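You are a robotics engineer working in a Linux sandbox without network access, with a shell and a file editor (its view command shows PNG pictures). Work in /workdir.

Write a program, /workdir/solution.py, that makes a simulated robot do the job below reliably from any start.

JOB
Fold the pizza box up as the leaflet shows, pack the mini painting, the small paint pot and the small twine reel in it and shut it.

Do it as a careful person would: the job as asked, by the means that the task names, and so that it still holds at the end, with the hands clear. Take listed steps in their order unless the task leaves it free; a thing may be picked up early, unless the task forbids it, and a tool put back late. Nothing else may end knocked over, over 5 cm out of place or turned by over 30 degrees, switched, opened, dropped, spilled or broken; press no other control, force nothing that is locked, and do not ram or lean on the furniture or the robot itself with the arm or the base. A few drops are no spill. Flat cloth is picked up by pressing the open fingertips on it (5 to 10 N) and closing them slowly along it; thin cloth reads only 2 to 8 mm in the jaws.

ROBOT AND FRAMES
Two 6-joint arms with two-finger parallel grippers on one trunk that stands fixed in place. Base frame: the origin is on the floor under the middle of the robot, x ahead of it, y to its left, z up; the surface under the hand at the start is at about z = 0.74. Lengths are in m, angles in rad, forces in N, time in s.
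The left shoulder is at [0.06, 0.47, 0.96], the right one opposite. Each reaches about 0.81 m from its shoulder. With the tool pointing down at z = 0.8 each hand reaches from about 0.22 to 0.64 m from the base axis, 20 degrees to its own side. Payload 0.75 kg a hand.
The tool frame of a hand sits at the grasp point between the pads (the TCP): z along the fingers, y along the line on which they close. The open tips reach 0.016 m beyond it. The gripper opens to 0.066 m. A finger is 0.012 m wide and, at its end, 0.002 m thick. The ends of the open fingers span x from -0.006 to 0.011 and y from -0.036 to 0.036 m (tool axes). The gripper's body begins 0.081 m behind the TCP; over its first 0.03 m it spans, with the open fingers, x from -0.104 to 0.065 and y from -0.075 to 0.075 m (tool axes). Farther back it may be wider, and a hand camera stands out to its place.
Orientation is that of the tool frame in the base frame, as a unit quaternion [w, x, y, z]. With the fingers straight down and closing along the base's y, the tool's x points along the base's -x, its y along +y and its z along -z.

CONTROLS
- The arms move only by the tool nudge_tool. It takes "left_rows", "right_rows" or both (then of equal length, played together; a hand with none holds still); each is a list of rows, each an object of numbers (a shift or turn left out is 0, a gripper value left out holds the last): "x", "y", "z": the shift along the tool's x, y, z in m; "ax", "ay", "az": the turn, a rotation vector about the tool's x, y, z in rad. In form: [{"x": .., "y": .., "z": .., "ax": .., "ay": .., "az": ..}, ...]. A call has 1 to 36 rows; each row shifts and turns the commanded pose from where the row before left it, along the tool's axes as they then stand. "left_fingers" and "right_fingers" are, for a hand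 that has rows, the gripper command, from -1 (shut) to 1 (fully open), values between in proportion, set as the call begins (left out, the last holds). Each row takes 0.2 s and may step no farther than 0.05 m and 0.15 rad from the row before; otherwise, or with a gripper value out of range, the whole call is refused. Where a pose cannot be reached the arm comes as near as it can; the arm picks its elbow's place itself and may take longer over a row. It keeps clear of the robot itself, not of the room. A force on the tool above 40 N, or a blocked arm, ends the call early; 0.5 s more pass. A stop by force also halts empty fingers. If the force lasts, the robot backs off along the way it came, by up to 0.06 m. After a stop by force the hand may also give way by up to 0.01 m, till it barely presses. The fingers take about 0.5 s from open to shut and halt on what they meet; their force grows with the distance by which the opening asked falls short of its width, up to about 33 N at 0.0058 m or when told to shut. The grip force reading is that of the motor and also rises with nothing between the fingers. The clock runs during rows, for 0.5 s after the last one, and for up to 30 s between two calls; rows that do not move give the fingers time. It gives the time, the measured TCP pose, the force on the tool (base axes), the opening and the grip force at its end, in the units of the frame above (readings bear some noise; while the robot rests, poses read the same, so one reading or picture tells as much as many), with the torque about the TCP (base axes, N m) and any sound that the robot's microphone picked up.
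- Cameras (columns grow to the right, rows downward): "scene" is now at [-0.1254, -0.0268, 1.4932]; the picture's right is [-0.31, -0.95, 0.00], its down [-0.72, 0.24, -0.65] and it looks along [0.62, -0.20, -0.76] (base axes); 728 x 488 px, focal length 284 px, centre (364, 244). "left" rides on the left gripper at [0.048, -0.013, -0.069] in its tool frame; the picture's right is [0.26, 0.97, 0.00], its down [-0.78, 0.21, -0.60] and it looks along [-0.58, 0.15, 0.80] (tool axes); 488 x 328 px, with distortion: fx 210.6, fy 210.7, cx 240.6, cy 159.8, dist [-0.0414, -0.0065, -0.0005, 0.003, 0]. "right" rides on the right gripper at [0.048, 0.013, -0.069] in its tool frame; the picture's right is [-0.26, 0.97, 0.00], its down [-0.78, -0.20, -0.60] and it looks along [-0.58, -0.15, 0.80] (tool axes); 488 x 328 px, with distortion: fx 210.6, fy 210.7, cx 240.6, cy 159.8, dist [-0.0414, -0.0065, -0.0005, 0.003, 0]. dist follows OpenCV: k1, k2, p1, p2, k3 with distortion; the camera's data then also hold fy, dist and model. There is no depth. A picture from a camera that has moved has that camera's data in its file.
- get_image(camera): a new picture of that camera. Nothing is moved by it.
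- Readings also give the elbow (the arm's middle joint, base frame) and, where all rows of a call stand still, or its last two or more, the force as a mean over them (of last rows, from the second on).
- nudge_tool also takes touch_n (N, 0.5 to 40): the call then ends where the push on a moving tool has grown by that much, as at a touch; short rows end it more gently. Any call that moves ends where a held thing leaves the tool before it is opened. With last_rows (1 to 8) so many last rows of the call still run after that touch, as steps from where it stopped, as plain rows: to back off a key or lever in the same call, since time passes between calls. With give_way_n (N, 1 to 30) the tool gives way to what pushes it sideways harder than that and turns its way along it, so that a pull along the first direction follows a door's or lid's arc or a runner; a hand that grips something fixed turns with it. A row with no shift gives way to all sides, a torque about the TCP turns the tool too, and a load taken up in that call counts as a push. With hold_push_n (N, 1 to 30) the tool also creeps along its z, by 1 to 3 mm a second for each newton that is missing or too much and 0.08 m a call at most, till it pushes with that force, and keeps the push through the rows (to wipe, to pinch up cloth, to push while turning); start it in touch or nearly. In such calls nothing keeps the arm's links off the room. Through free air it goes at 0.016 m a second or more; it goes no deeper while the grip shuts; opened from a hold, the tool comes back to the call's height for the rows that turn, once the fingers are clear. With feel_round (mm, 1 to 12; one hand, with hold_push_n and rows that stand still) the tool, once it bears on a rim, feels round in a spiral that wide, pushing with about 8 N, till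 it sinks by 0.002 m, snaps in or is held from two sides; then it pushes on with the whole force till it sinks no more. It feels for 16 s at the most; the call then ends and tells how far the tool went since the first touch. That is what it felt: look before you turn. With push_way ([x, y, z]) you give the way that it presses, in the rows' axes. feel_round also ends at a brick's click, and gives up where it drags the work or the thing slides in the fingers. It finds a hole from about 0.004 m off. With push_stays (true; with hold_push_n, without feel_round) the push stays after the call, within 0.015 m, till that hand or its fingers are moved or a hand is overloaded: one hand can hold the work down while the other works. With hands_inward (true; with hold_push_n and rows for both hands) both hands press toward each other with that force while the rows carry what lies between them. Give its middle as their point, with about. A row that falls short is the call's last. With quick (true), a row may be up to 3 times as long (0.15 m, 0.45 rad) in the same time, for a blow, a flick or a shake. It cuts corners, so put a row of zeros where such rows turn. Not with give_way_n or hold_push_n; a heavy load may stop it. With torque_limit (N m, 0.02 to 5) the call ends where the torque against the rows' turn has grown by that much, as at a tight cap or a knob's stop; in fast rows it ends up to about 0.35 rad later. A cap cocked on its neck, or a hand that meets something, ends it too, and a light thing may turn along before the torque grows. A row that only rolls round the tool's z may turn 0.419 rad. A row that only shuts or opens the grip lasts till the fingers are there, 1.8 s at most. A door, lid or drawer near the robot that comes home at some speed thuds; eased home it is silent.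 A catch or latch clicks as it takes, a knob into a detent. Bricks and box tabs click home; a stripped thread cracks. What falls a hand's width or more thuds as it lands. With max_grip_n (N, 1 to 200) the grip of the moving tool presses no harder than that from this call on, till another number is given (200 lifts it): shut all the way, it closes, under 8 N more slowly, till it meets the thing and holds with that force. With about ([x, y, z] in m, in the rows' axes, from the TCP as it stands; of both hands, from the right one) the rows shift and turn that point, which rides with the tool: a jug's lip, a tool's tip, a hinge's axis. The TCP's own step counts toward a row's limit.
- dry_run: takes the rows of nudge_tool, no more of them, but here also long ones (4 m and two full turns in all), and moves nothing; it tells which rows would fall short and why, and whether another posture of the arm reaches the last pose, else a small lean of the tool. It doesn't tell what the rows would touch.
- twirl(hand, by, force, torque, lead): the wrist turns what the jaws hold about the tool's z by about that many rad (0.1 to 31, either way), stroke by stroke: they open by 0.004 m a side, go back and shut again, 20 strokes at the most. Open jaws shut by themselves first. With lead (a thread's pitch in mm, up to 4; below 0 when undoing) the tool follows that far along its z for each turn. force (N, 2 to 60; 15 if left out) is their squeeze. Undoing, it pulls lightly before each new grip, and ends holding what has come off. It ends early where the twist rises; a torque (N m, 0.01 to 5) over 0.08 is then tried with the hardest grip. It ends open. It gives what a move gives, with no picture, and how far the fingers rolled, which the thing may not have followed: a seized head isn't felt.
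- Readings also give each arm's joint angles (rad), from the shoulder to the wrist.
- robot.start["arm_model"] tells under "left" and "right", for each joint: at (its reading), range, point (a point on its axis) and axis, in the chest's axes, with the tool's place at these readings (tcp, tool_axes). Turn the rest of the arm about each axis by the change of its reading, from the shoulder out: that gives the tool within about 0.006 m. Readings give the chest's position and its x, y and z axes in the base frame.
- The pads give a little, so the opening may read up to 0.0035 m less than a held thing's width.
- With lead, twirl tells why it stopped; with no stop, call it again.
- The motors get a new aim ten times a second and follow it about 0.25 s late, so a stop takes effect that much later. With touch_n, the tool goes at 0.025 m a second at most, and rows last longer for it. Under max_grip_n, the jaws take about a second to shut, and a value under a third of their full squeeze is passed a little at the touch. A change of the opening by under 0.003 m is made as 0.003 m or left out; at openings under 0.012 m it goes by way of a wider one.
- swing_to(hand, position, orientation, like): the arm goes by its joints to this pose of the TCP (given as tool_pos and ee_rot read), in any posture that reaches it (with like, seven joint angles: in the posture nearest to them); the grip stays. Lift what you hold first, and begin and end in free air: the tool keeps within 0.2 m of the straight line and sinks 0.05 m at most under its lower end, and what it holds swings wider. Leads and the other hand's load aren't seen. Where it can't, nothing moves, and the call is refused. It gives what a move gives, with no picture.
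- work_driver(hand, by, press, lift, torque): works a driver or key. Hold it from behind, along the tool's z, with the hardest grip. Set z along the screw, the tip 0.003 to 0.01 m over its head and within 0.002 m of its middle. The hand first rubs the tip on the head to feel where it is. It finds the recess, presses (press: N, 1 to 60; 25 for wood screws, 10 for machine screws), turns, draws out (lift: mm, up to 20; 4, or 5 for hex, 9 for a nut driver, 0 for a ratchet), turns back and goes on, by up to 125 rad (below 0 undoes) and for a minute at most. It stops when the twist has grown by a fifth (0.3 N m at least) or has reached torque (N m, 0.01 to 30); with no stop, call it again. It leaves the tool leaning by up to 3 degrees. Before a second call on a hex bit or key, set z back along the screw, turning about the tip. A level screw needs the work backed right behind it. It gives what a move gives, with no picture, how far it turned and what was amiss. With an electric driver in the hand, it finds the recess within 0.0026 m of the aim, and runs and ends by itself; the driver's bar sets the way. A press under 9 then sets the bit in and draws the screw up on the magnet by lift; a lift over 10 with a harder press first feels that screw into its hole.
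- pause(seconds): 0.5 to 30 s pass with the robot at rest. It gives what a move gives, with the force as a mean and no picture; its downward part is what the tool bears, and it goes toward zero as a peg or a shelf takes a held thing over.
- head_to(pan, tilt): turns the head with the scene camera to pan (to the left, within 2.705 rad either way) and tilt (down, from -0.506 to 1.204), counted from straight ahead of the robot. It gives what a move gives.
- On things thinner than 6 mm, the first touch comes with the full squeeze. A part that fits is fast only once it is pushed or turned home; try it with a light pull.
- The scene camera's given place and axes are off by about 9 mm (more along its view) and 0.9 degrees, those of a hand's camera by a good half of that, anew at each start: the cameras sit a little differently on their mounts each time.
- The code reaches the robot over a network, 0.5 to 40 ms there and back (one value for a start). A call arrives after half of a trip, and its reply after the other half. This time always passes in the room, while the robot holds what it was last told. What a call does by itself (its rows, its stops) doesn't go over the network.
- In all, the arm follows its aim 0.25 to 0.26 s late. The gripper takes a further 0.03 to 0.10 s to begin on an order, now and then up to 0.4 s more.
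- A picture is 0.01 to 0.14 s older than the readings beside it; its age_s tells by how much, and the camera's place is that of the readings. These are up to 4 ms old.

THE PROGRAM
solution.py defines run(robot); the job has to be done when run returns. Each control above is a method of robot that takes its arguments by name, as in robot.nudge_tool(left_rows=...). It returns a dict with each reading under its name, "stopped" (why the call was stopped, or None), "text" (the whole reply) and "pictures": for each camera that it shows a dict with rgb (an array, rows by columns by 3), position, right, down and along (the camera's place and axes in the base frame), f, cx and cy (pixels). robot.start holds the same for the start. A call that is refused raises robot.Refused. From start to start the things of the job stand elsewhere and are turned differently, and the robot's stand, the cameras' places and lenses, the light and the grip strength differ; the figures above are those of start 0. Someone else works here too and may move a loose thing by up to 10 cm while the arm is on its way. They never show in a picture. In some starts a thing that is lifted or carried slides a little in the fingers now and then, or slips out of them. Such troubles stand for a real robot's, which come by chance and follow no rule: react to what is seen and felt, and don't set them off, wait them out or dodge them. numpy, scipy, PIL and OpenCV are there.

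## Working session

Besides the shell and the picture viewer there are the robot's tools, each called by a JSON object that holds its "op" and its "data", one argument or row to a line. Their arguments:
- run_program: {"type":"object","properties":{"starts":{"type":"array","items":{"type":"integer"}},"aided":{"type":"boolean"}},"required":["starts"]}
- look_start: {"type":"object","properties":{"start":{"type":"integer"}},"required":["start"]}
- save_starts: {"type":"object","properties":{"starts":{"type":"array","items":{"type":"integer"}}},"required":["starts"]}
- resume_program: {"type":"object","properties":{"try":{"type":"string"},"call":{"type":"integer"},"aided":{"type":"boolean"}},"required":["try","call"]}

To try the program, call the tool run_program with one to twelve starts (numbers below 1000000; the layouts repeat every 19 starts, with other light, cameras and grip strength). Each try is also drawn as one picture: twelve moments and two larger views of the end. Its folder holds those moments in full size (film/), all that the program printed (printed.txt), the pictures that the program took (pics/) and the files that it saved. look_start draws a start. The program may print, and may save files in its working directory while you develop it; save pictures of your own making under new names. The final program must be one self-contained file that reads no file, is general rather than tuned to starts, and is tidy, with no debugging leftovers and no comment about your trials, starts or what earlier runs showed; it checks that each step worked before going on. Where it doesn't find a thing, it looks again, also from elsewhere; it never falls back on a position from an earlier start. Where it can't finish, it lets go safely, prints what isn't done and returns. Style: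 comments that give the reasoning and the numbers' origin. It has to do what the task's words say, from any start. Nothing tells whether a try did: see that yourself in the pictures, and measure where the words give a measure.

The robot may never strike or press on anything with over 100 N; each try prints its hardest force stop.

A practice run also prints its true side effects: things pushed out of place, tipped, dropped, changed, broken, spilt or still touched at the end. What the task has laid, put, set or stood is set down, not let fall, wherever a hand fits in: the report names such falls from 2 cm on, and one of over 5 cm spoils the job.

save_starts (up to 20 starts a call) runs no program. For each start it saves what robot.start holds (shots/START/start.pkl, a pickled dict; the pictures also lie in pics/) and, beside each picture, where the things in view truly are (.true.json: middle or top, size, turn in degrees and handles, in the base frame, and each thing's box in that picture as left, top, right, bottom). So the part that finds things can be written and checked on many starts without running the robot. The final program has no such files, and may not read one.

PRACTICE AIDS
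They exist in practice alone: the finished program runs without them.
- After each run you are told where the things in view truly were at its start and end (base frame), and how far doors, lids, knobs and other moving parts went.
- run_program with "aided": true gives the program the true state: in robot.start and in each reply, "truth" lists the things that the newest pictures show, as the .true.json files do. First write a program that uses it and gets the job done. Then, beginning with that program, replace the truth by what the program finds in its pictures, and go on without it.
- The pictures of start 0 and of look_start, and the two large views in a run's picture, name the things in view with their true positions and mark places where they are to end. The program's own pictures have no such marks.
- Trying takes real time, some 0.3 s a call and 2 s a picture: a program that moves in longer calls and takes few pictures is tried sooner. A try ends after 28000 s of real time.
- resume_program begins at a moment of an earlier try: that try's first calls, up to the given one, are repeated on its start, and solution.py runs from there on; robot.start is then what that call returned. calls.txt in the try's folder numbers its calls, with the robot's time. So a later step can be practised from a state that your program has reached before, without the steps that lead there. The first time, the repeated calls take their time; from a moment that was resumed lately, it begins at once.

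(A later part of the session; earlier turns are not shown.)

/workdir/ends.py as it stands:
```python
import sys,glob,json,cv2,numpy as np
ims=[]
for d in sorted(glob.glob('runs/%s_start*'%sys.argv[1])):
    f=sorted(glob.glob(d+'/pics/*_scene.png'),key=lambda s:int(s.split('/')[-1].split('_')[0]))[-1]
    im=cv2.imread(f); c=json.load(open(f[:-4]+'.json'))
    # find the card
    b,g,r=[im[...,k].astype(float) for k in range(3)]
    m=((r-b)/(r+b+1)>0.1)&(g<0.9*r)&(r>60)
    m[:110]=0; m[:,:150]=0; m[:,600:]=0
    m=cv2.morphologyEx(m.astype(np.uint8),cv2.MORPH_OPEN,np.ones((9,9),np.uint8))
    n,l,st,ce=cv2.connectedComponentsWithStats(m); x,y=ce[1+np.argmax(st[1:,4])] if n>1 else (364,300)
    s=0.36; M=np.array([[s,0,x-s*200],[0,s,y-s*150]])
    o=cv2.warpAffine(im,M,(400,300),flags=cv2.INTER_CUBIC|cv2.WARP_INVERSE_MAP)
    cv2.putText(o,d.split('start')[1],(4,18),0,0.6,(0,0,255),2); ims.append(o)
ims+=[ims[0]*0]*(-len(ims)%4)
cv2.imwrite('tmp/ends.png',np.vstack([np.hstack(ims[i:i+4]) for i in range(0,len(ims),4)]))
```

```bash
cd /workdir && python3 ends.py 153; ls runs | tail -5; cat harness.py
```

```text
153_start271828
153_start314159
153_start602214
154_start1168
155_start1168
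"""dev helpers: call counting, checkpoints, truth printing"""
import signal, time, pickle, os, sys, numpy as np, cv2, traceback
import core
from core import *
np.set_printoptions(precision=1,suppress=True,linewidth=200)
def _late(*a): raise SystemExit('WATCHDOG')
signal.signal(signal.SIGALRM,_late); T0=time.time(); LIMIT=[5000]
def pet():
    if time.time()-T0>LIMIT[0]: _late()
    signal.alarm(240)
class Spy:
    def __init__(s,robot,n=0):
        pet(); s.r=robot; s.n=n; s.start=robot.start; s.Refused=robot.Refused
        s.truth={t['name']:t for t in robot.start.get('truth',[])}; s.fresh={}; s.pics=[]; s.raw={}; s.last=robot.start; s.npic=0
    def __getattr__(s,k):
        def f(**kw):
            s.n+=1; pet()
            r=getattr(s.r,k)(**kw)
            if k!='get_image': s.last=r
            else:
                s.npic+=1
                s.fresh={t['name']:t for t in r.get('truth',[])}; s.truth.update(s.fresh); s.raw[kw['camera']]=r['pictures'][kw['camera']]
            if r['stopped']: print('   [%d] STOPPED'%s.n,r['stopped'][:150],'@',caller())
            for l in r['text'].split('\n'):
                if any(w in l.lower() for w in ('sound','click','thud','hear','short','slip')): print('   [%d]'%s.n,l[:150],'@',caller())
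            return r
        return f
def caller():
    fs=[f for f in traceback.extract_stack() if f.filename.endswith('core.py') and f.name not in ('play','move','follow','push','grip')]
    return ' '.join('%s:%d'%(f.name,f.lineno) for f in fs[-3:])
def save(job,name):
    r=job.robot; job.robot=None
    pickle.dump((r.n,{k:[t.place for t in v] if k=='things' else v for k,v in job.__dict__.items() if k!='look'}),open(f'ck_{name}.pkl','wb')); job.robot=r
    print('CHECKPOINT',name,'call',r.n,'t=%.0f real %.0f cpu %.0f'%(r.last['time'],time.time()-T0,time.process_time()))
def load(robot,path,cls=None):
    n,d=pickle.load(open('/workdir/runs/'+path+'.pkl','rb'))
    j=(cls or Dev).__new__(cls or Dev); j.__dict__.update(pinned=None,carrying=False,doubts=[],things=things_to_pack()); pl=d.pop('things',None); j.__dict__.update(d); [setattr(t,'place',p) for t,p in zip(j.things,pl or [])]; j.robot=Spy(robot,n)
    return j
TN={'left side':'far side','right side':'near side','left front ear':'far front ear','right front ear':'near front ear','left back ear':'far back ear','right back ear':'near back ear','front wall':'front','wall top':'top','inner wall':'inner','back wall':'back','lid':'lid','left lid wing':'far wing','right lid wing':'near wing','lid flap':'flap'}
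SH={'far side':'fS','near side':'nS','far front ear':'fFE','near front ear':'nFE','far back ear':'fBE','near back ear':'nBE','front':'F','top':'T','inner':'I','back':'B','lid':'L','far wing':'fW','near wing':'nW','flap':'P'}
def true_angles(job):
    T=job.robot.truth
    return {v:T['pizza box '+k]['now'] for k,v in TN.items() if 'pizza box '+k in T}
def true_place(job):
    b=job.robot.truth.get('pizza box')
    return np.array([*b['centre'][:2],wrap(np.radians(b['yaw']+180))]) if b else None
def keep_pic(job,cam,tag):
    p=job.robot.raw[cam]; im=p['rgb'][...,::-1].copy()
    if cam=='scene':
        c=Camera.of(p).project(np.array([job.box.place[0],job.box.place[1]-0.05,0.79])); k=p['f']*0.4
        M=np.array([[k/244,0,c[0]-k],[0,k/244,c[1]-k*328/488]])
        im=cv2.warpAffine(im,M,(488,328),flags=cv2.INTER_CUBIC|cv2.WARP_INVERSE_MAP)
    else: im=im[::-1,::-1].copy()
    cv2.putText(im,'%d %s'%(job.robot.n,tag),(4,16),0,0.55,(0,0,255),2)
    job.robot.pics.append(im); P=job.robot.pics[-16:]; w=4 if len(P)>6 else 3
    P=P+[im*0]*(-len(P)%w)
    cv2.imwrite('sheet.png',np.vstack([np.hstack(P[i:i+w]) for i in range(0,len(P),w)]))
def snap(job,cam='scene',tag=''):
    job.robot.get_image(camera=cam); keep_pic(job,cam,tag)
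    print('[%d]'%job.robot.n,tag,' '.join('%s=%.0f'%(SH[k],v) for k,v in true_angles(job).items() if abs(v)>1),true_place(job)*[1000,1000,57.3] if true_place(job) is not None else '')
_track=core.track
JOB=[None]
def logged_track(box,above,camera,guesses,arm=None,near=None):
    j=JOB[0]; t=time.process_time(); out=_track(box,above,camera,guesses,arm,near); b,play,share=out
    if j is None: return out
    ta,tp=true_angles(j),true_place(j)
    worked={n for g in guesses for n in g}
    s=' '.join('%s=%.0f'%(SH[k],b[k])+('(%+.0f)'%(b[k]-ta[k]) if k in ta and abs(b[k]-ta[k])>2.5 else '')+('!!' if k in ta and abs(b[k]-ta[k])>8 else '') for k in SH if k in worked or abs(b[k]-box[k])>4 or abs(b[k]-ta.get(k,b[k]))>4)
    e=''
    if tp is not None:
        d=(b.place-tp)*[1000,1000,57.3]
        if getattr(j,'gauge',None) is None: j.gauge=d
        e='err %s'%(d-j.gauge)
    print('[%d] look %s %s | at %s %s play %.0f share %.2f %.1fs'%(j.robot.n,arm.name[0] if arm else '-',s,np.round(b.place*[1000,1000,57.3]),e,np.abs(play).max()*1e3,share,time.process_time()-t))
    import copy
    pickle.dump(dict(box=(box.place,box.angles),above=j.robot.raw['scene'],err=j.scene_error,guesses=guesses,arm=arm,near=(j.robot.raw[arm.name],near.joints,near.width) if arm else None,truth=(tp,ta),gauge=getattr(j,'gauge',None),out=(b.place,b.angles,play,share)),open('look_%04d.pkl'%j.robot.n,'wb'))
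    if guesses or share<0.6: keep_pic(j,arm.name if arm else 'scene',' '.join(SH[k] for k in worked))
    return out
core.track=logged_track
Base=getattr(core,'Job',Folder)
TRACE=[None]
class Dev(Base):
    def play(self,arm,*a,**k):
        try: return super().play(arm,*a,**k)
        finally:
            c=caller()
            if TRACE[0] and TRACE[0](arm,c): trace(self,arm,c.split()[-1])
    def swing(self,arm,p,R):
        if arm.lost: print('   resync',arm.name[0],np.round((arm.pose()[0]-arm.forward(arm.goal)[0])*1e3))
        return super().swing(arm,p,R)
    def look(self,*a,**k):
        JOB[0]=self; return super().look(*a,**k)
    def shift(self,arm,handle,place):
        print('[%d] shift'%self.robot.n,arm.name[0],'press' if handle.force.any() else 'clamp',handle.at,'from',np.round(self.box.place*[1000,1000,57.3]),'to',np.round(place*[1000,1000,57.3]))
        return super().shift(arm,handle,place)
    def prepare(self,works,drift=np.zeros(3)):
        t=time.process_time(); k=super().prepare(works,drift); here=self.box.place[None]
        print('[%d] prepared %s: %d rooms'%(self.robot.n,sys._getframe(1).f_code.co_name,k),np.array([self.room_for(w,here)[0] for w in works])*1e3,'box %.1f'%(self.room_for_box(here,drift)[0]*1e3),'%.1fs'%(time.process_time()-t))
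        return k
def rep(j,a,tag=''):
    L=j.robot.last; t=[j.where(a,finger(s,a.width)) for s in (1,-1)]
    print(f'[{j.robot.n}]',tag,'tips',t[0],t[1],'w %.1f'%(a.width*1e3),'F',j.box.R.T@np.array(L[a.name+'_contact_force']),'grip',L[a.name+'_grip_force'])
STEPS=[('cal',lambda j:j.survey()),
 ('fs',lambda j:j.fold_up('far side',83)),('ns',lambda j:j.fold_up('near side',83)),
 ('e1',lambda j:j.fold_ear('near','back')),('e2',lambda j:j.fold_ear('far','back')),('e3',lambda j:j.fold_ear('far','front')),('e4',lambda j:j.fold_ear('near','front')),
 ('rf',lambda j:j.raise_front()),('roll',lambda j:j.roll_front()),
 ('fw',lambda j:j.fold_up('far wing',85)),('nw',lambda j:j.fold_up('near wing',85)),('flap',lambda j:j.fold_up('flap',44,125)),
 ('back',lambda j:j.raise_back()),('pack',lambda j:j.pack()),('lid',lambda j:j.shut_lid())]
def quiet():
    global OUT
    OUT=sys.stdout; sys.stdout=open('log.txt','w',buffering=1)
def go(robot,ck=None,last=None,steps=None):
    quiet()
    steps=steps or STEPS; names=[n for n,_ in steps]
    if robot.start['time']>1 and not ck: ck=find_ck(robot); print('from',ck)
    if ck: j=load(robot,ck); first=names.index(ck.split('ck_')[1])+1
    else: j=Dev(Spy(robot)); first=0
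    JOB[0]=j
    try:
        for n,f in steps[first:names.index(last)+1 if last else None]:
            f(j); save(j,n)
    except (Stuck,Stopped,robot.Refused) as e:
        print('FAILED in',n,repr(e),traceback.format_exc()[-500:] if not isinstance(e,Stuck) else '')
    if j.box is not None: snap(j,'scene','end')
    print(''.join(open('log.txt').readlines()[-2:]),file=OUT)
    return j
def full(robot,last=None):
    """as core.run, with checkpoints"""
    quiet(); names=[n for n,_ in STEPS]
    if robot.start['time']>1: ck=find_ck(robot); print('from',ck); j=load(robot,ck); first=names.index(ck.split('ck_')[1])+1
    else: j=Dev(Spy(robot)); first=0
    JOB[0]=j
    def wrap_(n,f):
        def g(): f(); save(j,n)
        return n,g
    st=[wrap_(n,f) for n,(_,f) in zip(names,j.steps())][first:names.index(last)+1 if last else None]
    undone=j.work(st); print('UNDONE',undone)
    if j.box is not None: snap(j,'scene','end')
    print(''.join(open('log.txt').readlines()[-2:]),file=OUT)
def angle_now(j,name,arm=None):
    for c in ([arm.name] if arm else [])+['scene']:
        j.robot.get_image(camera=c)
        k=[a for a,b in TN.items() if b==name][0]
        if 'pizza box '+k in j.robot.fresh: return j.robot.fresh['pizza box '+k]['now']
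    return np.nan
def verbose_pinch(name):
    st=Pinch.step
    def step(p,tilt,width,opening,grip,down,*a,**k):
        try: st(p,tilt,width,opening,grip,down,*a,**k)
        finally:
            j=p.bench; L=j.robot.last; t=[j.where(p.arm,finger(s*p.side,p.arm.width)) for s in (1,-1)]
            an=angle_now(j,name or p.name,p.arm); b=j.robot.fresh.get('pizza box')
            print('  [%d] t%.1f op %s g%d in %s out %s w %.1f F %s sq %.0f | %.0f'%(j.robot.n,tilt,opening and round(opening),grip,t[0],t[1],p.width,np.round(j.box.R.T@np.array(L['right_contact_force'])),p.arm.squeeze,an),b['centre'][:2] if b else '')
    Pinch.step=step

def trace(j,a,tag):
    L=j.robot.last; t=[j.where(a,finger(s,a.width)) for s in (1,-1)]; n=j.robot.n
    gp,gR=a.forward(a.goal); miss=(a.pose()[0]-gp)@j.box.R/MM
    old=true_angles(j)
    for c in CAMS:
        c=a.name if c=='hand' else c
        j.robot.get_image(camera=c); keep_pic(j,c,tag)
    tp=true_place(j); d=np.r_[(tp[:2]-j.box.place[:2])@j.box.R[:2,:2]*1e3,np.degrees(tp[2]-j.box.place[2])]+(j.gauge*0 if getattr(j,'gauge',None) is not None else 0)
    print(f'  [{n}]',tag,a.name[0],np.round(t[0]),np.round(t[1]),'miss',np.round(miss),'w%.0f'%(a.width*1e3),'F',np.round(j.box.R.T@np.array(L[a.name+'_contact_force'])),'g%.0f'%L[a.name+'_grip_force'],'|',' '.join('%s=%.1f'%(SH[k],v) for k,v in true_angles(j).items() if abs(v-old.get(k,0))>0.7),'box',np.round(d),'z%.0f'%((j.robot.truth['pizza box']['centre'][2]-0.741)*1e3))
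CAMS=['scene']
def find_ck(robot):
    import glob,re
    for f in sorted(glob.glob('/workdir/runs/*/log.txt'),reverse=True):
        for m in re.finditer(r'CHECKPOINT (\w+) call (\d+) t=(\d+)',open(f).read()):
            if abs(int(m[3])-robot.start['time'])<2.5:
                p=f.split('/')[-2]+'/ck_'+m[1]
                a=pickle.load(open('/workdir/runs/'+p+'.pkl','rb'))[1]['arms']['right']
                if np.abs(a.forward(a.joints)[0]-robot.start['right_tool_pos']).max()<0.003: return p
    raise SystemExit('no checkpoint')

def limited(n,f):
    def g(j):
        k=[0]; look=j.look
        def l(arm=None,guesses=()):
            look(arm,guesses); k[0]+=bool(guesses)
            if k[0]>=n: raise Stuck('enough')
        j.look=l
        try: f(j)
        finally: del j.look
    return g
def on(arm,*names,cam='scene'):
    CAMS[:]=[cam]
    TRACE[0]=lambda a,c: arm in(a.name,'both') and any(n in c for n in names) and not any(n in c for n in('prepare','approach','travel','leave','withdraw','hold_down'))
S=dict(STEPS)

_find=Thing.find
def logged_find(t,shot,camera,near,reach,others=()):
    ok=_find(t,shot,camera,near,reach,others); j=JOB[0]
    if j is None: return ok
    T=j.robot.fresh.get(t.name); e=''
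    if ok and T: e='err %s'%(np.round((t.place[:2]-T['centre'][:2])*1e3))+(' turn %.0f'%np.degrees(wrap(2*(t.place[2]-np.radians(T['yaw']+90)))/2) if not t.radius else '')+(' tilt %s'%T['tilt'] if T.get('tilt') else '')
    if not ok or t.fallen or shot.name!='scene' or (T and np.abs(t.place[:2]-T['centre'][:2]).max()>0.006): print('[%d] find'%j.robot.n,t.name.split()[-1],shot.name,np.round(t.place*[1e3,1e3,57.3]) if ok else 'NONE %s'%(T and T['centre']),e)
    if shot.name!='scene' or not ok:
        keep_pic(j,shot.name,t.name.split()[-1]); pickle.dump((j.robot.raw[shot.name],camera,near,reach,t.name,T),open('find_%04d.pkl'%j.robot.n,'wb'))
    return ok
Thing.find=logged_find
_plan=Job.plan_holds
def logged_plan(j,t):
    R,pose=_plan(j,t); f=lambda R:'turn %.0f lean %.0f'%(np.degrees(np.arctan2(-R[0,1],R[1,1])),np.degrees(np.arccos(-R[2,2])))
    print('[%d] plan'%j.robot.n,t.name,np.round(local(t.place,j.box.place)*1e3),'room %.0f'%(j.room_to_hold(t,t.place,t.place[2]+t.ways).max()*1e3),'take',f(R),'put',f(pose.R)); return R,pose
Job.plan_holds=logged_plan
_let=Job.let_go
def logged_let(j,t):
    print('[%d] let go'%j.robot.n,t.name,'fallen',t.fallen,'tumbled',t.tumbled,'w %.1f'%(j.left.width*1e3),'at',j.where(j.left,GRIP),'F',j.robot.last['left_contact_force']); _let(j,t)
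Job.let_go=logged_let

def adopt(robot,run,n,angles):
    """takes up a plain run (see rebuild.py) at its call n; angles are rough"""
    quiet(); j=load(robot,run+'/survey'); j.robot.n=n; JOB[0]=j; j.time=robot.start['time']
    for a in j.arms.values():
        a.read(robot.start); a.aim=a.joints+a.lag(a.joints,0); a.goal=a.joints+a.offsets; a.lost=True; a.heading=np.zeros(6)
    for c in('left','right','scene'): j.robot.get_image(camera=c)
    j.box=Box(true_place(j)).bent({**angles,**true_angles(j)})
    print('adopted',true_angles(j)); j.look(None,[{}]); snap(j,'scene','adopted')
    return j
def attempt(j,f):
    try: f(j)
    except (Stuck,Stopped,j.robot.Refused) as e: print('FAILED',repr(e),traceback.format_exc()[-500:] if not isinstance(e,Stuck) else '')
    snap(j,'scene','end'); print(''.join(open('log.txt').readlines()[-2:]),file=OUT)
EARS={s+e:88 for s in('far','near') for e in(' front ear',' back ear')}
AT_RF={'far side':84,'near side':82,**EARS,'front':37}
AT_PACK={'far side':89,'near side':89,**EARS,'front':90,'top':81,'inner':98,'far wing':90,'near wing':90,'flap':52,'back':35,'lid':10}
```

View /workdir/tmp/ends.png

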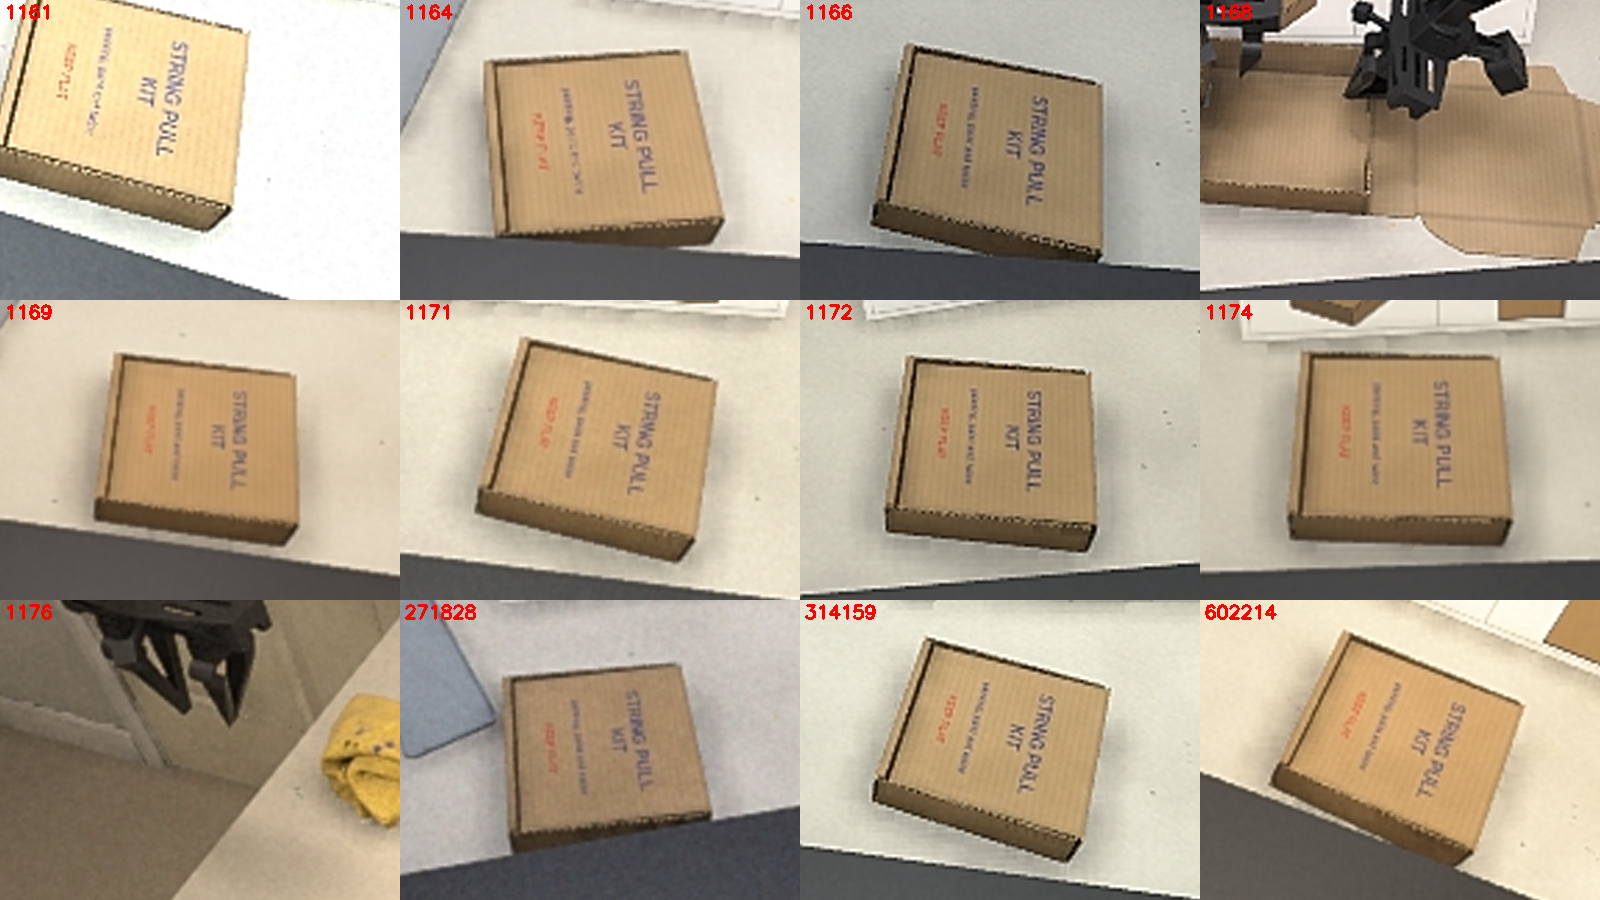

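```bash
cd /workdir && sed -n 255,357p src/f_fold.py; cut -c1-220 runs/154_start1168/log.txt | head -90
```

```text
        return Pose((0, -65, 3), leaning(0, -30, U), width=0.0)

    def raise_front(self):
        """Step 4. The right hand tips the box up by a side wall, so that a finger of the left gets under the front."""
        right, left = self.right, self.left

        def finger_at(u, points):
            return [Pose((u, v, z), leaning(-10, 30, V), finger(1, OPEN)) for _, v, z in points]

        under = [(0, 215, 10), (0, 204, 3), (0, 191, 3), on_roll(10, 15, 40)]
        lift = [on_roll(front, 24, 40) for front in (30, 50, 70, 80)]
        away = lift[2:0:-1] + [(0, 170, 70), (0, 185, 80), (0, 185, 110)]
        clamps = [Pose((s * 91.6, -25, 28), leaning(0, -25, closing), width=0.045)
                  for s in (-1, 1) for closing in (U, -U)]
        extremes = [under[0], under[2], lift[-1]]
        for _ in range(6):
            if self.box["front"] > 28:
                return
            # Close to the wall that is held, the finger does not tip the box over.
            clamp = clamps[self.prepare([[(right, [clamp]), (left, finger_at(0.7 * clamp.at[0], extremes))]
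                                         for clamp in clamps])]
            u = 0.7 * clamp.at[0]
            with contextlib.suppress(Stopped):
                self.clamp(right, clamp, 26)
                self.follow(right, [clamp.but(clamp.at + 22 * UP)] * 2, step=0.008)
                self.follow(left, finger_at(u, under), OPEN, 0.007)
                self.follow(right, [clamp] * 2, step=0.008)
                self.follow(left, finger_at(u, lift), step=0.008)
                self.follow(left, finger_at(u, away))
            self.withdraw(left)
            self.withdraw(right, 0.04)
            self.look_at_front()
        raise Stuck("the front wall does not come up")

    def roll_front(self):
        """Step 5: one finger leads the inner wall over and down, and the jaws close it on the front wall."""
        arm = self.left

        def leading(front, rolled, out, lean, width, off=0):
            return Pose(on_roll(front, rolled, out) + off * toward(front + rolled - 90), leaning(-5, lean, V),
                        finger(-1, width * MM), width=width * MM)

        def closing(v, z, lean, width, down):
            return Pose((0, v, z), leaning(-5, lean, V), finger(1, max(width, 9) * MM), (0, 0, -down), width * MM)

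        # The roll presses the ears down and so draws the side walls upright, but only while the front
        # wall does not bear on them: the outer finger lets that lean back by 5 degrees at first.
        # The inner finger stays on the inner wall's face till that is 60 degrees down, or its edge would
        # jam on the pad; then it takes the edge itself, for the tabs drag on the bottom.
        over = [closing(*step) for step in ((104, 43, 19, 50, 3), (104, 38, 16, 45, 5), (103.5, 36, 10, 41, 7),
                                            (103, 33, 5, 36, 8), (101.5, 27, 0, 32, 8), (100, 19, 0, 28, 8),
                                            (99.5, 12, 0, 28, 7))]
        for _ in range(7):
            if self.heard.count("click") >= 2:
                self.box = self.box.bent({"front": 90, "top": 81, "inner": 98, "far side": 89, "near side": 89,
                                          "far front ear": 90, "near front ear": 90})
                return
            front, rolled = self.box["front"], min(self.box["top"] + self.box["inner"], 115)
            if rolled < 45:
                start = leading(front, rolled + 5, 42, 40, 56, off=15)
                up = [leading(max(a, front), max(b, rolled), 42, lean, 56) for a, b, lean in
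                      ((55, 22, 40), (72, 28, 35), (86, 35, 30), (86, 60, 22))]
            else:       # once it has been bent, the inner wall no longer drags the front wall up
                start = leading(front, rolled, 36, np.clip(195 - front - rolled, 15, 48), 60, off=15)
                up = [leading(a, rolled, 36, np.clip(195 - a - rolled, 15, 48), 48) for a in np.linspace(front, 83, 4)]
            # The finger comes in aslant, to get past the panel's edge to its underside.
            extremes = [start.but(start.at + (0, 22, 30)), start, over[0], over[4], closing(99, 5, 0, 9, 0)]
            self.prepare([[(self.right, [self.pin_floor()]), (arm, extremes)]])
            with contextlib.suppress(Stopped):
                self.hold_down(self.right, self.pin_floor(), 20)
                self.follow(arm, [start], start.width)
                self.follow(arm, up, up[0].width, 0.008)
                for each in over[0 if rolled < 70 else 2:]:
                    self.push(arm, [each] * 2, each.width, max_grip_n=200)
                    # Forced down on an ear that is not in its place, the inner wall would lever the roll open.
                    if each.at[2] < 35 and self.where(arm, each.point)[2] > each.at[2] + 8:
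                        raise Stopped("the inner wall lies on an ear")
                for gap in (27, 23, 23):
                    for each in (closing(99, 4.5, 0, gap, 8), closing(99, 5, 0, 19, 0), closing(99, 6, 0, 0, -1)):
                        self.push(arm, [each] * (2 if each.width else 4), each.width)
                    if not DOUBLE_WALL < arm.width < 0.024:
                        break
                if SINGLE_WALL < arm.width < DOUBLE_WALL:
                    self.click_home()
            self.let_go_of_front()
            if self.heard.count("click") < 2:
                self.look_at_front()
        raise Stuck("the inner wall does not click home")

    def click_home(self):
        """The tabs go into their slots when the pads, squeezing the double wall, are pushed down along it."""
        arm = self.left
        for u, grip in ((0, 20), (0, 17), (0, 24), (25, 24), (-25, 24), (0, 30)):
            astride = Pose((u, 93.5, 24), leaning(-5, 0, V), width=0.016)
            self.grip(arm, astride.width)
            self.follow(arm, [astride, astride], step=0.006)
            self.grip(arm, 0.0, max_grip_n=grip)
            self.grip(arm, 0.0)
            for force, rows in ((16, 3), (30, 3), (8, 2)):
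                self.push(arm, [astride.but(astride.at - 12 * UP, -UP * force)] * rows, most=36)
            if self.heard.count("click") >= 2:
                return

adopted {'far side': 78.8, 'near side': 85.2, 'far front ear': 90.9, 'near front ear': 92.2, 'far back ear': 92.5, 'near back ear': 91.7, 'front': 36.7, 'top': 1.3, 'inner': 1.3, 'back': 0.0, 'lid': -0.1, 'far wing': 0.1
[464] look - nS=81(-5) | at [ 345. -103.   -4.] err [0. 0. 0.] play 0 share 0.95 0.2s
[465] adopted fS=79 nS=85 fFE=91 nFE=92 fBE=92 nBE=92 F=37 T=1 I=1 [ 334. -107.   -5.]
   resync r [0. 0. 0.]
[469] look r nS=81(-4) | at [ 345. -103.   -4.] err [0.2 0.1 0. ] play 2 share 0.93 0.3s
   resync l [-0.  0. -0.]
[474] look l nS=81(-4) | at [ 345. -104.   -4.] err [ 0.2 -0.4 -0.1] play 2 share 0.88 0.3s
[475] prepared roll_front: 0 rooms [15.8] box 47.9 0.6s
  [479] roll_front:1740 l [  4. 225.  16.] [  1. 182.  51.] miss [ 1.  0. -0.] w56 F [-4.  3.  4.] g0 |  box [-10.  -3.  -1.] z0
  [482] roll_front:1741 l [  5. 118.  61.] [ 3. 67. 81.] miss [3. 3. 2.] w55 F [-6.  8.  4.] g0 | nFE=110.5 F=91.8 T=31.7 I=13.3 box [-10.  -2.  -1.] z0
  [485] roll_front:1743 l [  5. 105.  47.] [ 4. 58. 64.] miss [5. 1. 5.] w50 F [-4.  8.  6.] g1 | fS=79.8 nFE=107.9 T=37.3 I=37.0 box [-10.  -2.  -1.] z0
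  [488] roll_front:1743 l [  4. 105.  41.] [ 3. 62. 53.] miss [4. 1. 3.] w45 F [-2.  4.  5.] g1 | fS=82.4 nFE=92.3 F=85.2 T=52.5 I=43.7 box [-9. -2. -1.] z0
  [491] roll_front:1743 l [  3. 105.  39.] [ 3. 64. 46.] miss [3. 1. 3.] w42 F [-2.  4.  7.] g1 | fS=83.9 F=84.1 I=56.2 box [-9. -2. -1.] z0
  [494] roll_front:1743 l [  2. 105.  33.] [ 3. 70. 36.] miss [ 3.  2. -0.] w36 F [-3.  6.  5.] g1 | fS=85.2 nS=85.7 nFE=89.7 F=86.7 T=54.2 I=74.3 box [-9. -2. -1.] z0
  [497] roll_front:1743 l [ -2. 102.  26.] [-1. 70. 26.] miss [-1.  0. -1.] w32 F [-5.  7.  5.] g1 | F=87.7 I=86.5 box [-9. -2. -1.] z0
   [500] STOPPED stopped in row 2 (left hand): the held thing left the tool; the commanded pose is now the measured one @ roll_front:1743
  [502] roll_front:1743 l [ -2. 100.  13.] [-2. 73. 13.] miss [-2.  1. -6.] w27 F [-5.  6.  4.] g1 | fS=86.6 nS=86.6 F=88.7 T=53.3 I=102.1 box [-9. -2. -1.] z0
  [505] roll_front:1743 l [ -3. 100.   5.] [-3. 73.  5.] miss [-3.  1. -7.] w27 F [-5.  7.  4.] g2 | T=51.7 I=103.9 box [-9. -2. -1.] z0
  [508] roll_front:1749 l [ -2. 100.   2.] [-2. 73.  2.] miss [-2.  1. -3.] w27 F [ 1. -1. 11.] g2 | T=50.8 box [-9. -2. -1.] z0
  [511] roll_front:1749 l [ -2. 100.   2.] [-2. 81.  2.] miss [-2.  1. -3.] w20 F [  8. -14.  -8.] g4 | F=89.5 T=52.6 I=113.1 box [-9. -2. -1.] z0
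  [514] roll_front:1749 l [-1. 99.  2.] [-1. 91.  2.] miss [-1.  1. -4.] w8 F [ 5. -7. -4.] g22 | F=90.6 T=58.3 I=121.0 box [-9. -2. -1.] z0
  [517] click_home:1764 l [ -1. 102.   3.] [-1. 85.  3.] miss [-1. -1. -3.] w17 F [  8. -14.  -6.] g1 | T=53.5 I=118.4 box [-9. -2. -1.] z0
  [520] click_home:1765 l [ -3. 100.  23.] [-3. 84. 23.] miss [-2. -1. -1.] w16 F [-1.  2. -4.] g3 | T=48.0 box [-9. -2. -1.] z0
  [523] click_home:1766 l [-2. 99. 23.] [-2. 90. 23.] miss [-2.  1. -1.] w9 F [ 5. -9. -1.] g19 | F=90.6 T=55.9 I=122.2 box [-8. -3. -2.] z0
  [526] click_home:1767 l [-2. 99. 23.] [-2. 91. 23.] miss [-1.  1. -1.] w8 F [-3.  5.  0.] g24 | T=58.2 I=121.1 box [-8. -3. -2.] z1
  [529] click_home:1769 l [-0. 99. 13.] [-0. 90. 13.] miss [-0.  1.  1.] w9 F [-1.  2. 26.] g21 | T=60.2 I=119.3 box [-8. -3. -2.] z0
  [532] click_home:1769 l [-0. 99.  9.] [-0. 90.  9.] miss [-1.  1. -3.] w8 F [ 3. -7. 26.] g19 |  box [-8. -3. -2.] z0
  [535] click_home:1769 l [-0. 99.  9.] [-0. 90.  9.] miss [-0.  1. -3.] w8 F [-5.  7.  8.] g19 |  box [-8. -3. -2.] z0
  [538] click_home:1764 l [ -1. 101.   6.] [-2. 85.  6.] miss [-1. -0. -6.] w16 F [-1.  1.  2.] g1 | T=55.6 I=117.1 box [-8. -3. -2.] z0
  [541] click_home:1765 l [ -3. 100.  22.] [-3. 84. 22.] miss [-3. -2. -2.] w16 F [ 3. -4. -5.] g2 | T=53.8 I=123.4 box [-8. -3. -2.] z1
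  [544] click_home:1766 l [-2. 98. 24.] [-2. 90. 24.] miss [-2.  0.  0.] w8 F [-4.  5. -0.] g16 | T=57.6 I=121.3 box [-7. -3. -2.] z1
  [547] click_home:1767 l [-1. 98. 24.] [-1. 90. 24.] miss [-1.  0. -0.] w8 F [ 2. -5.  1.] g16 | T=58.7 I=120.5 box [-7. -3. -2.] z0
  [550] click_home:1769 l [-1. 99. 14.] [-1. 90. 14.] miss [-1.  1.  2.] w9 F [ 1. -2. 23.] g18 | T=60.6 I=118.9 box [-7. -4. -2.] z0
  [553] click_home:1769 l [-2. 98.  9.] [-2. 90.  9.] miss [-2.  0. -3.] w9 F [  5. -10.  22.] g17 |  box [-7. -4. -2.] z0
  [556] click_home:1769 l [-2. 98.  8.] [-2. 90.  8.] miss [-2.  1. -4.] w8 F [ 0. -2.  4.] g16 |  box [-7. -3. -2.] z0
  [559] click_home:1764 l [ -3. 105.   6.] [-3. 88.  6.] miss [-3.  3. -6.] w17 F [ 0. -1.  1.] g1 | T=57.9 I=119.0 box [-7. -3. -2.] z0
  [562] click_home:1765 l [-5. 99. 22.] [-5. 84. 22.] miss [-5. -2. -2.] w16 F [  7. -13.  -7.] g2 | F=89.6 T=51.3 I=115.0 box [-7. -3. -2.] z0
  [565] click_home:1766 l [-4. 98. 22.] [-4. 90. 22.] miss [-4.  0. -2.] w8 F [ 2. -5.  0.] g18 | F=90.6 T=57.5 I=121.4 box [-7. -4. -2.] z0
  [568] click_home:1767 l [-4. 98. 23.] [-4. 90. 23.] miss [-4.  0. -1.] w8 F [-4.  4. -0.] g20 | T=58.7 I=120.6 box [-7. -4. -2.] z1
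  [571] click_home:1769 l [-3. 98. 12.] [-3. 90. 12.] miss [-3.  0. -0.] w9 F [-2.  1. 24.] g18 | T=60.5 I=119.0 box [-7. -4. -2.] z0
  [574] click_home:1769 l [-3. 98.  9.] [-4. 90.  8.] miss [-3.  1. -4.] w9 F [ 5. -7. 24.] g19 |  box [-7. -4. -2.] z0
  [577] click_home:1769 l [-3. 98.  8.] [-4. 90.  8.] miss [-3.  1. -4.] w8 F [-3.  5.  4.] g17 |  box [-7. -4. -2.] z0
  [580] click_home:1764 l [ -4. 103.   7.] [-4. 86.  6.] miss [-4.  1. -5.] w17 F [-6.  8.  2.] g1 | T=56.7 box [-7. -4. -2.] z0
  [583] click_home:1765 l [19. 99. 21.] [19. 83. 21.] miss [-6. -2. -3.] w16 F [ 1. -5.  1.] g2 | F=89.6 T=52.6 I=114.0 box [-4. -5. -3.] z0
  [586] click_home:1766 l [20. 97. 20.] [20. 88. 20.] miss [-5. -1. -4.] w8 F [-2.  2.  3.] g25 | F=90.6 T=58.1 I=121.2 box [-4. -5. -4.] z0
  [589] click_home:1767 l [20. 97. 20.] [20. 88. 20.] miss [-5. -1. -4.] w8 F [-3.  1.  3.] g24 |  box [-4. -5. -4.] z0
  [592] click_home:1769 l [20. 96. 19.] [20. 88. 19.] miss [-5. -1.  7.] w8 F [-0. -2. 28.] g24 | T=60.0 I=119.5 box [-4. -5. -4.] z0
  [595] click_home:1769 l [19. 97. 11.] [19. 88. 11.] miss [-6. -1. -1.] w9 F [ 2. -3. 26.] g20 | T=61.0 I=118.5 box [-4. -5. -4.] z0
  [598] click_home:1769 l [20. 97. 10.] [20. 89. 10.] miss [-5. -1. -2.] w8 F [ 3. -6. 13.] g19 |  box [-4. -5. -4.] z0
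  [601] click_home:1764 l [ 19. 101.   7.] [19. 85.  7.] miss [-6. -0. -5.] w16 F [ 0. -1.  2.] g1 | T=56.8 box [-4. -5. -4.] z0
  [604] click_home:1765 l [-24. 100.  25.] [-24.  83.  25.] miss [ 1. -2.  1.] w17 F [  8. -13.  -3.] g1 | F=89.5 T=47.1 I=116.1 box [-4. -5. -3.] z0
  [607] click_home:1766 l [-24.  98.  25.] [-24.  90.  25.] miss [1. 1. 1.] w8 F [  8. -10.   0.] g22 | F=90.6 T=56.7 I=122.1 box [-4. -5. -3.] z0
  [610] click_home:1767 l [-24.  99.  24.] [-24.  90.  24.] miss [1. 1. 0.] w8 F [ 5. -9. -0.] g22 | T=58.4 I=120.9 box [-4. -5. -3.] z0
  [613] click_home:1769 l [-24.  98.  13.] [-24.  90.  13.] miss [1. 0. 1.] w9 F [-1.  2. 25.] g19 | T=60.3 I=119.2 box [-4. -5. -3.] z0
  [616] click_home:1769 l [-24.  98.  11.] [-24.  90.  11.] miss [ 1.  1. -1.] w8 F [ 6. -8. 25.] g18 |  box [-4. -5. -3.] z0
  [619] click_home:1769 l [-24.  98.  11.] [-24.  90.  11.] miss [ 1.  1. -1.] w8 F [ 2. -1. 11.] g19 |  box [-4. -5. -3.] z0
  [622] click_home:1764 l [-26. 102.   8.] [-26.  85.   8.] miss [-1.  0. -4.] w17 F [-4.  6.  2.] g1 | T=56.5 I=117.1 box [-4. -5. -3.] z0
  [625] click_home:1765 l [-10.  99.  20.] [-10.  83.  20.] miss [-10.  -3.  -4.] w16 F [-9. 12.  1.] g3 | T=48.4 I=118.2 box [-3. -5. -4.] z0
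  [628] click_home:1766 l [-8. 98. 20.] [-8. 89. 20.] miss [-8. -0. -4.] w8 F [-11.  15.   2.] g26 | T=58.1 I=121.2 box [-3. -5. -4.] z0
  [631] click_home:1767 l [-8. 98. 20.] [-8. 89. 20.] miss [-8. -0. -4.] w8 F [-10.  12.   2.] g26 |  box [-2. -5. -4.] z0
  [634] click_home:1769 l [-7. 97. 17.] [-7. 89. 17.] miss [-7. -0.  5.] w8 F [-8. 10. 29.] g26 | T=59.8 I=119.6 box [-2. -5. -4.] z0
  [637] click_home:1769 l [-6. 97. 15.] [-7. 89. 15.] miss [-6. -1.  3.] w8 F [-1.  1. 34.] g26 | T=60.6 box [-2. -6. -4.] z0
  [640] click_home:1769 l [-6. 97. 15.] [-6. 89. 14.] miss [-6. -1.  2.] w8 F [-9. 12. 16.] g26 |  box [-2. -6. -4.] z0
[646] look l fS=87 nFE=96(+8)!! F=49(-3) T=50(+15)!! I=56(-17)!! | at [ 352. -105.   -7.] err [ 0.  -0.4 -0. ] play 1 share 0.93 0.9s
FAILED Stuck('enough') 
[647] end fS=86 nS=85 fFE=91 nFE=88 fBE=92 nBE=92 F=52 T=35 I=72 [ 341. -109.   -8.]
```

```bash
cd /workdir && ls runs/153_start1176 runs/153_start1176/film; cat runs/153_start1176/printed.txt; cat ends.py; grep -n "def play" -B2 -A150 src/e_*.py | head -330
```

```text
runs/153_start1176:
calls.txt
film
film.png
pics
printed.txt
solution.py

runs/153_start1176/film:
00_0s.png
01_400s.png
02_605s.png
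03_820s.png
04_941s.png
05_1048s.png
06_1094s.png
07_1145s.png
08_1161s.png
09_1192s.png
10_1196s.png
11_1254s.png
Done after 83 s: finding the blank
Done after 203 s: the far side wall
Done after 383 s: the near side wall
Done after 442 s: the near back ear
Done after 476 s: the far back ear
Done after 536 s: the far front ear
Done after 601 s: the near front ear
Done after 629 s: the front wall
Done after 692 s: the inner wall
Done after 805 s: the far wing
Done after 917 s: the near wing
Done after 986 s: the flap
Done after 1084 s: the back wall
Done after 1191 s: the packing
Done after 1254 s: shutting the lid
The box is folded, packed and shut.
import sys,glob,json,cv2,numpy as np
ims=[]
for d in sorted(glob.glob('runs/%s_start*'%sys.argv[1])):
    f=sorted(glob.glob(d+'/pics/*_scene.png'),key=lambda s:int(s.split('/')[-1].split('_')[0]))[-1]
    im=cv2.imread(f); c=json.load(open(f[:-4]+'.json'))
    # find the card
    b,g,r=[im[...,k].astype(float) for k in range(3)]
    m=((r-b)/(r+b+1)>0.1)&(g<0.9*r)&(r>60)
    m[:110]=0; m[:,:150]=0; m[:,600:]=0
    m=cv2.morphologyEx(m.astype(np.uint8),cv2.MORPH_OPEN,np.ones((9,9),np.uint8))
    n,l,st,ce=cv2.connectedComponentsWithStats(m); x,y=ce[1+np.argmax(st[1:,4])] if n>1 else (364,300)
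    s=0.36; M=np.array([[s,0,x-s*200],[0,s,y-s*150]])
    o=cv2.warpAffine(im,M,(400,300),flags=cv2.INTER_CUBIC|cv2.WARP_INVERSE_MAP)
    cv2.putText(o,d.split('start')[1],(4,18),0,0.6,(0,0,255),2); ims.append(o)
ims+=[ims[0]*0]*(-len(ims)%4)
cv2.imwrite('tmp/ends.png',np.vstack([np.hstack(ims[i:i+4]) for i in range(0,len(ims),4)]))
163-    # ---- moving the hands
164-
165:    def play(self, arm, postures, width=None, **options):
166-        """Card that springs out of the jaws ends a call, and the other hand's push: both are taken up again."""
167-        self.looked = None
168-        for _ in range(4):
169-            try:
170-                return super().play(arm, postures, width, **options)
171-            except Slipped as slip:
172-                if self.carrying:
173-                    raise
174-                postures = slip.args[0]
175-                if self.pinned and self.pinned[0] is not arm:
176-                    super().play(*self.pinned)
177-        raise Stopped("the card keeps springing out of the jaws")
178-
179-    def other(self, arm):
180-        return self.left if arm is self.right else self.right
181-
182-    def clearance(self, arm, postures):
183-        """The least room that the hand has in each of the postures."""
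184-        hull = arm.hull(np.array(postures), OPEN)
185-        room = np.minimum(self.room.room_at(hull), hull[..., 2] - TABLE)
186-        other, card = self.other(arm), self.box.cloud()
187-        for points, radius, below in ((other.hull(other.goal, OPEN), 0.035, False),
188-                                      (card[card[:, 2] > TABLE + 0.01], 0.02, True)):
189-            apart = hull[:, :, None] - points
190-            if below:       # the hand is not to pass under any card either
191-                gap = np.maximum(np.linalg.norm(apart[..., :2], axis=-1) - radius, apart[..., 2])
192-            else:
193-                gap = np.linalg.norm(apart, axis=-1) - radius
194-            room = np.minimum(room, gap.min(-1, initial=1.0))
195-        return room.min(-1)
196-
197-    def travel(self, arm, q, width=None):
198-        """By the joints to a posture in free air, on a way lifted as far as is needed."""
199-        if arm.lost:
200-            with contextlib.suppress(self.robot.Refused):       # close to something: then at the next stop
201-                self.swing(arm, *arm.forward(arm.joints + arm.lag(arm.joints, 0)))
202-        needed = min(0.015, *self.clearance(arm, [arm.goal, q])) - 0.002
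203-        ways = []
204-        for lift in (0.0, 0.03, 0.06, 0.1, 0.15):
205-            stops = [arm.goal, q]
206-            for end in stops[:2] if lift else ():
207-                p, R = arm.forward(end)
208-                raised = arm.inverse(p + lift * (UP + 0.3 * unit(PARK[arm.name] - p)), R)
209-                stops.insert(-1, raised if arm.ease(raised) > -0.1 and abs(raised - end).max() < 1.5 else end)
210-            path = []
211-            for a, b in zip(stops, stops[1:]):
212-                n = int(max(1, np.ceil(np.abs((b - a) / [1, 1, 1, 1.6, 1.6, 2]).max() / 0.06)))
213-                path += [a + (b - a) * i / n for i in range(1, n + 1)]
214-            ways.append((self.clearance(arm, path).min(), path))
215-            if ways[-1][0] >= needed:
216-                break
217-        self.play(arm, max(ways, key=lambda way: way[0])[1] + [q], width)
218-
219-    def park(self, arm):
220-        q = arm.inverse(PARK[arm.name], DOWN)
221-        if np.abs(q - arm.goal).max() > 0.1:
222-            self.travel(arm, q)
223-
224-    def follow(self, arm, poses, width=None, step=0.012, **options):
225-        """Straight moves through Poses."""
226-        self.move(arm, [pose.tool(self.box.place) for pose in poses], width, step, **options)
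227-
228-    def push(self, arm, poses, width=None, most=32, **options):
229-        """A row for each of the Poses, with its force. Returns the postures."""
230-        postures, q = [], arm.goal
231-        for pose in poses:
232-            p, R = pose.tool(self.box.place)
233-            postures.append(arm.pressing(p + R @ pose.point, R, pose.point, self.box.R @ pose.force, q, most))
234-            q = postures[-1][0]
235-        self.play(arm, postures, width, **options)
236-        return postures
237-
238-    def insist(self, arm, poses):
239-        """Pushes through the Poses, and leans on harder by what the soft joints then fall short of the last."""
240-        q, strain = self.push(arm, poses + poses[-1:])[-1]
241-        for _ in range(3):
242-            short = (poses[-1].at - self.where(arm, poses[-1].point)) @ unit(poses[-1].force)
243-            if short < 1.5 or arm.force > 27:
244-                break
245-            strain = strain + 0.8 * (q - arm.joints - arm.offsets)
246-            self.play(arm, [(q, strain)] * 2)
247-        return q, strain
248-
249-    def where(self, arm, point=TIP):
250-        """Where a point of the tool truly is, in the box's frame (mm)."""
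251-        p, R = arm.pose()
252-        return (p + R @ point - self.box.origin) @ self.box.R / MM
253-
254-    def hold_down(self, arm, pose, force):
255-        """Pins the card to the table with the shut fingertips."""
256-        self.follow(arm, [pose.at_height(9)], 0.0, max_grip_n=200)
257-        self.push(arm, [pose.but(force=-UP * f) for f in (2, 5, 9)])
258-        pose = self.landed(arm, pose, pose.at[2] + 1.5)
259-        self.pinned = arm, self.push(arm, [pose.but(force=-UP * f) for f in (0.7 * force, force)], most=29)
260-
261-    def clamp(self, arm, pose, force):
262-        """Takes a side wall, which may lean outward, between the pads and stands it upright."""
263-        name = "far side" if pose.at[0] > 0 else "near side"
264-        astride = pose.but(pose.at + np.sign(pose.at[0]) * U * 35 * cosd(self.box[name]))
265-        self.follow(arm, [astride.hover(), astride], pose.width)
266-        self.follow(arm, [pose, pose], 0.0, max_grip_n=force)
267-
268-    def landed(self, arm, pose, highest):
269-        """The pose moved to where its point has come down, which from now on counts as where it was sent.
270-
271-        Against a fingertip that sticks the arm is stiff, some 8 N a mm: pushes have to start from there."""
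272-        at = self.where(arm, pose.point)
273-        pose = pose.but(np.r_[at[:2], min(at[2], highest)])
274-        arm.goal = arm.reach(*pose.tool(self.box.place))
275-        return pose
276-
277-    def withdraw(self, arm, width=None, height=HOVER + 15):
278-        """Lifts the hand out, whatever it may brush against."""
279-        if self.pinned and self.pinned[0] is arm:
280-            self.pinned = None
281-        arm.lost = True     # rows are relative, so their errors add up; a few mm would take most of a push away
282-        for _ in range(3):
283-            p, R = arm.forward(arm.goal)
284-            rise = max(0.01, TABLE + height * MM - p[2])
285-            with contextlib.suppress(Stopped):
286-                return self.move(arm, [(p + UP * 0.003, R), (p + UP * rise, R)], width, max_grip_n=200)
287-            width = OPEN        # it may have caught hold of something
288-
289-    # ---- placing the box
290-
291-    def room_for(self, work, places):
292-        """The least room (m) that the work [(arm, Poses)] has with the box at each of the places."""
293-        least = np.full(len(places), 1.0)
294-        for arm, poses in work:
295-            q = None
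296-            for pose in poses:
297-                before, q = q, arm.inverse(*pose.tool(places))
298-                if before is not None:      # the tool cannot roll through its stop
299-                    q[:, 5] = before[:, 5] + wrap(q[:, 5] - before[:, 5])
300-                hull, commanded = arm.hull(q, pose.width), arm.hull(q - arm.offsets, pose.width)
301-                room = np.minimum(self.room.room_at(hull), self.room.from_plate(commanded))
302-                room = np.where(hull[..., 2] < TABLE + 0.004, np.minimum(room, self.room.on_table(hull)), room)
303-                least = np.minimum(least, np.minimum(room.min(-1), arm.ease(q) * EASE_AS_LENGTH))
304-        return least
305-
306-    def room_for_box(self, places, drift=np.zeros(3)):
307-        points = (self.box.points(EDGES[0][::9], EDGES[2][::9]) - self.box.origin) @ self.box.R + drift
308-        origins = np.c_[places[:, :2], [TABLE] * len(places)]
309-        points = points @ np.swapaxes(rot_z(places[:, 2]), -1, -2) + origins[:, None]
310-        return np.minimum(self.room.room_at(points).min(-1), self.room.on_table(places) - 0.08)
311-
312-    def handles(self):
313-        """An arm, and poses in which it can move the box: clamping a side wall, else pressing on the bottom."""
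314-        # The right arm would have to reach over a lid that stands upright.
315-        arm, v = (self.left, 25) if self.box["back"] + self.box["lid"] > 70 else (self.right, 0)
```

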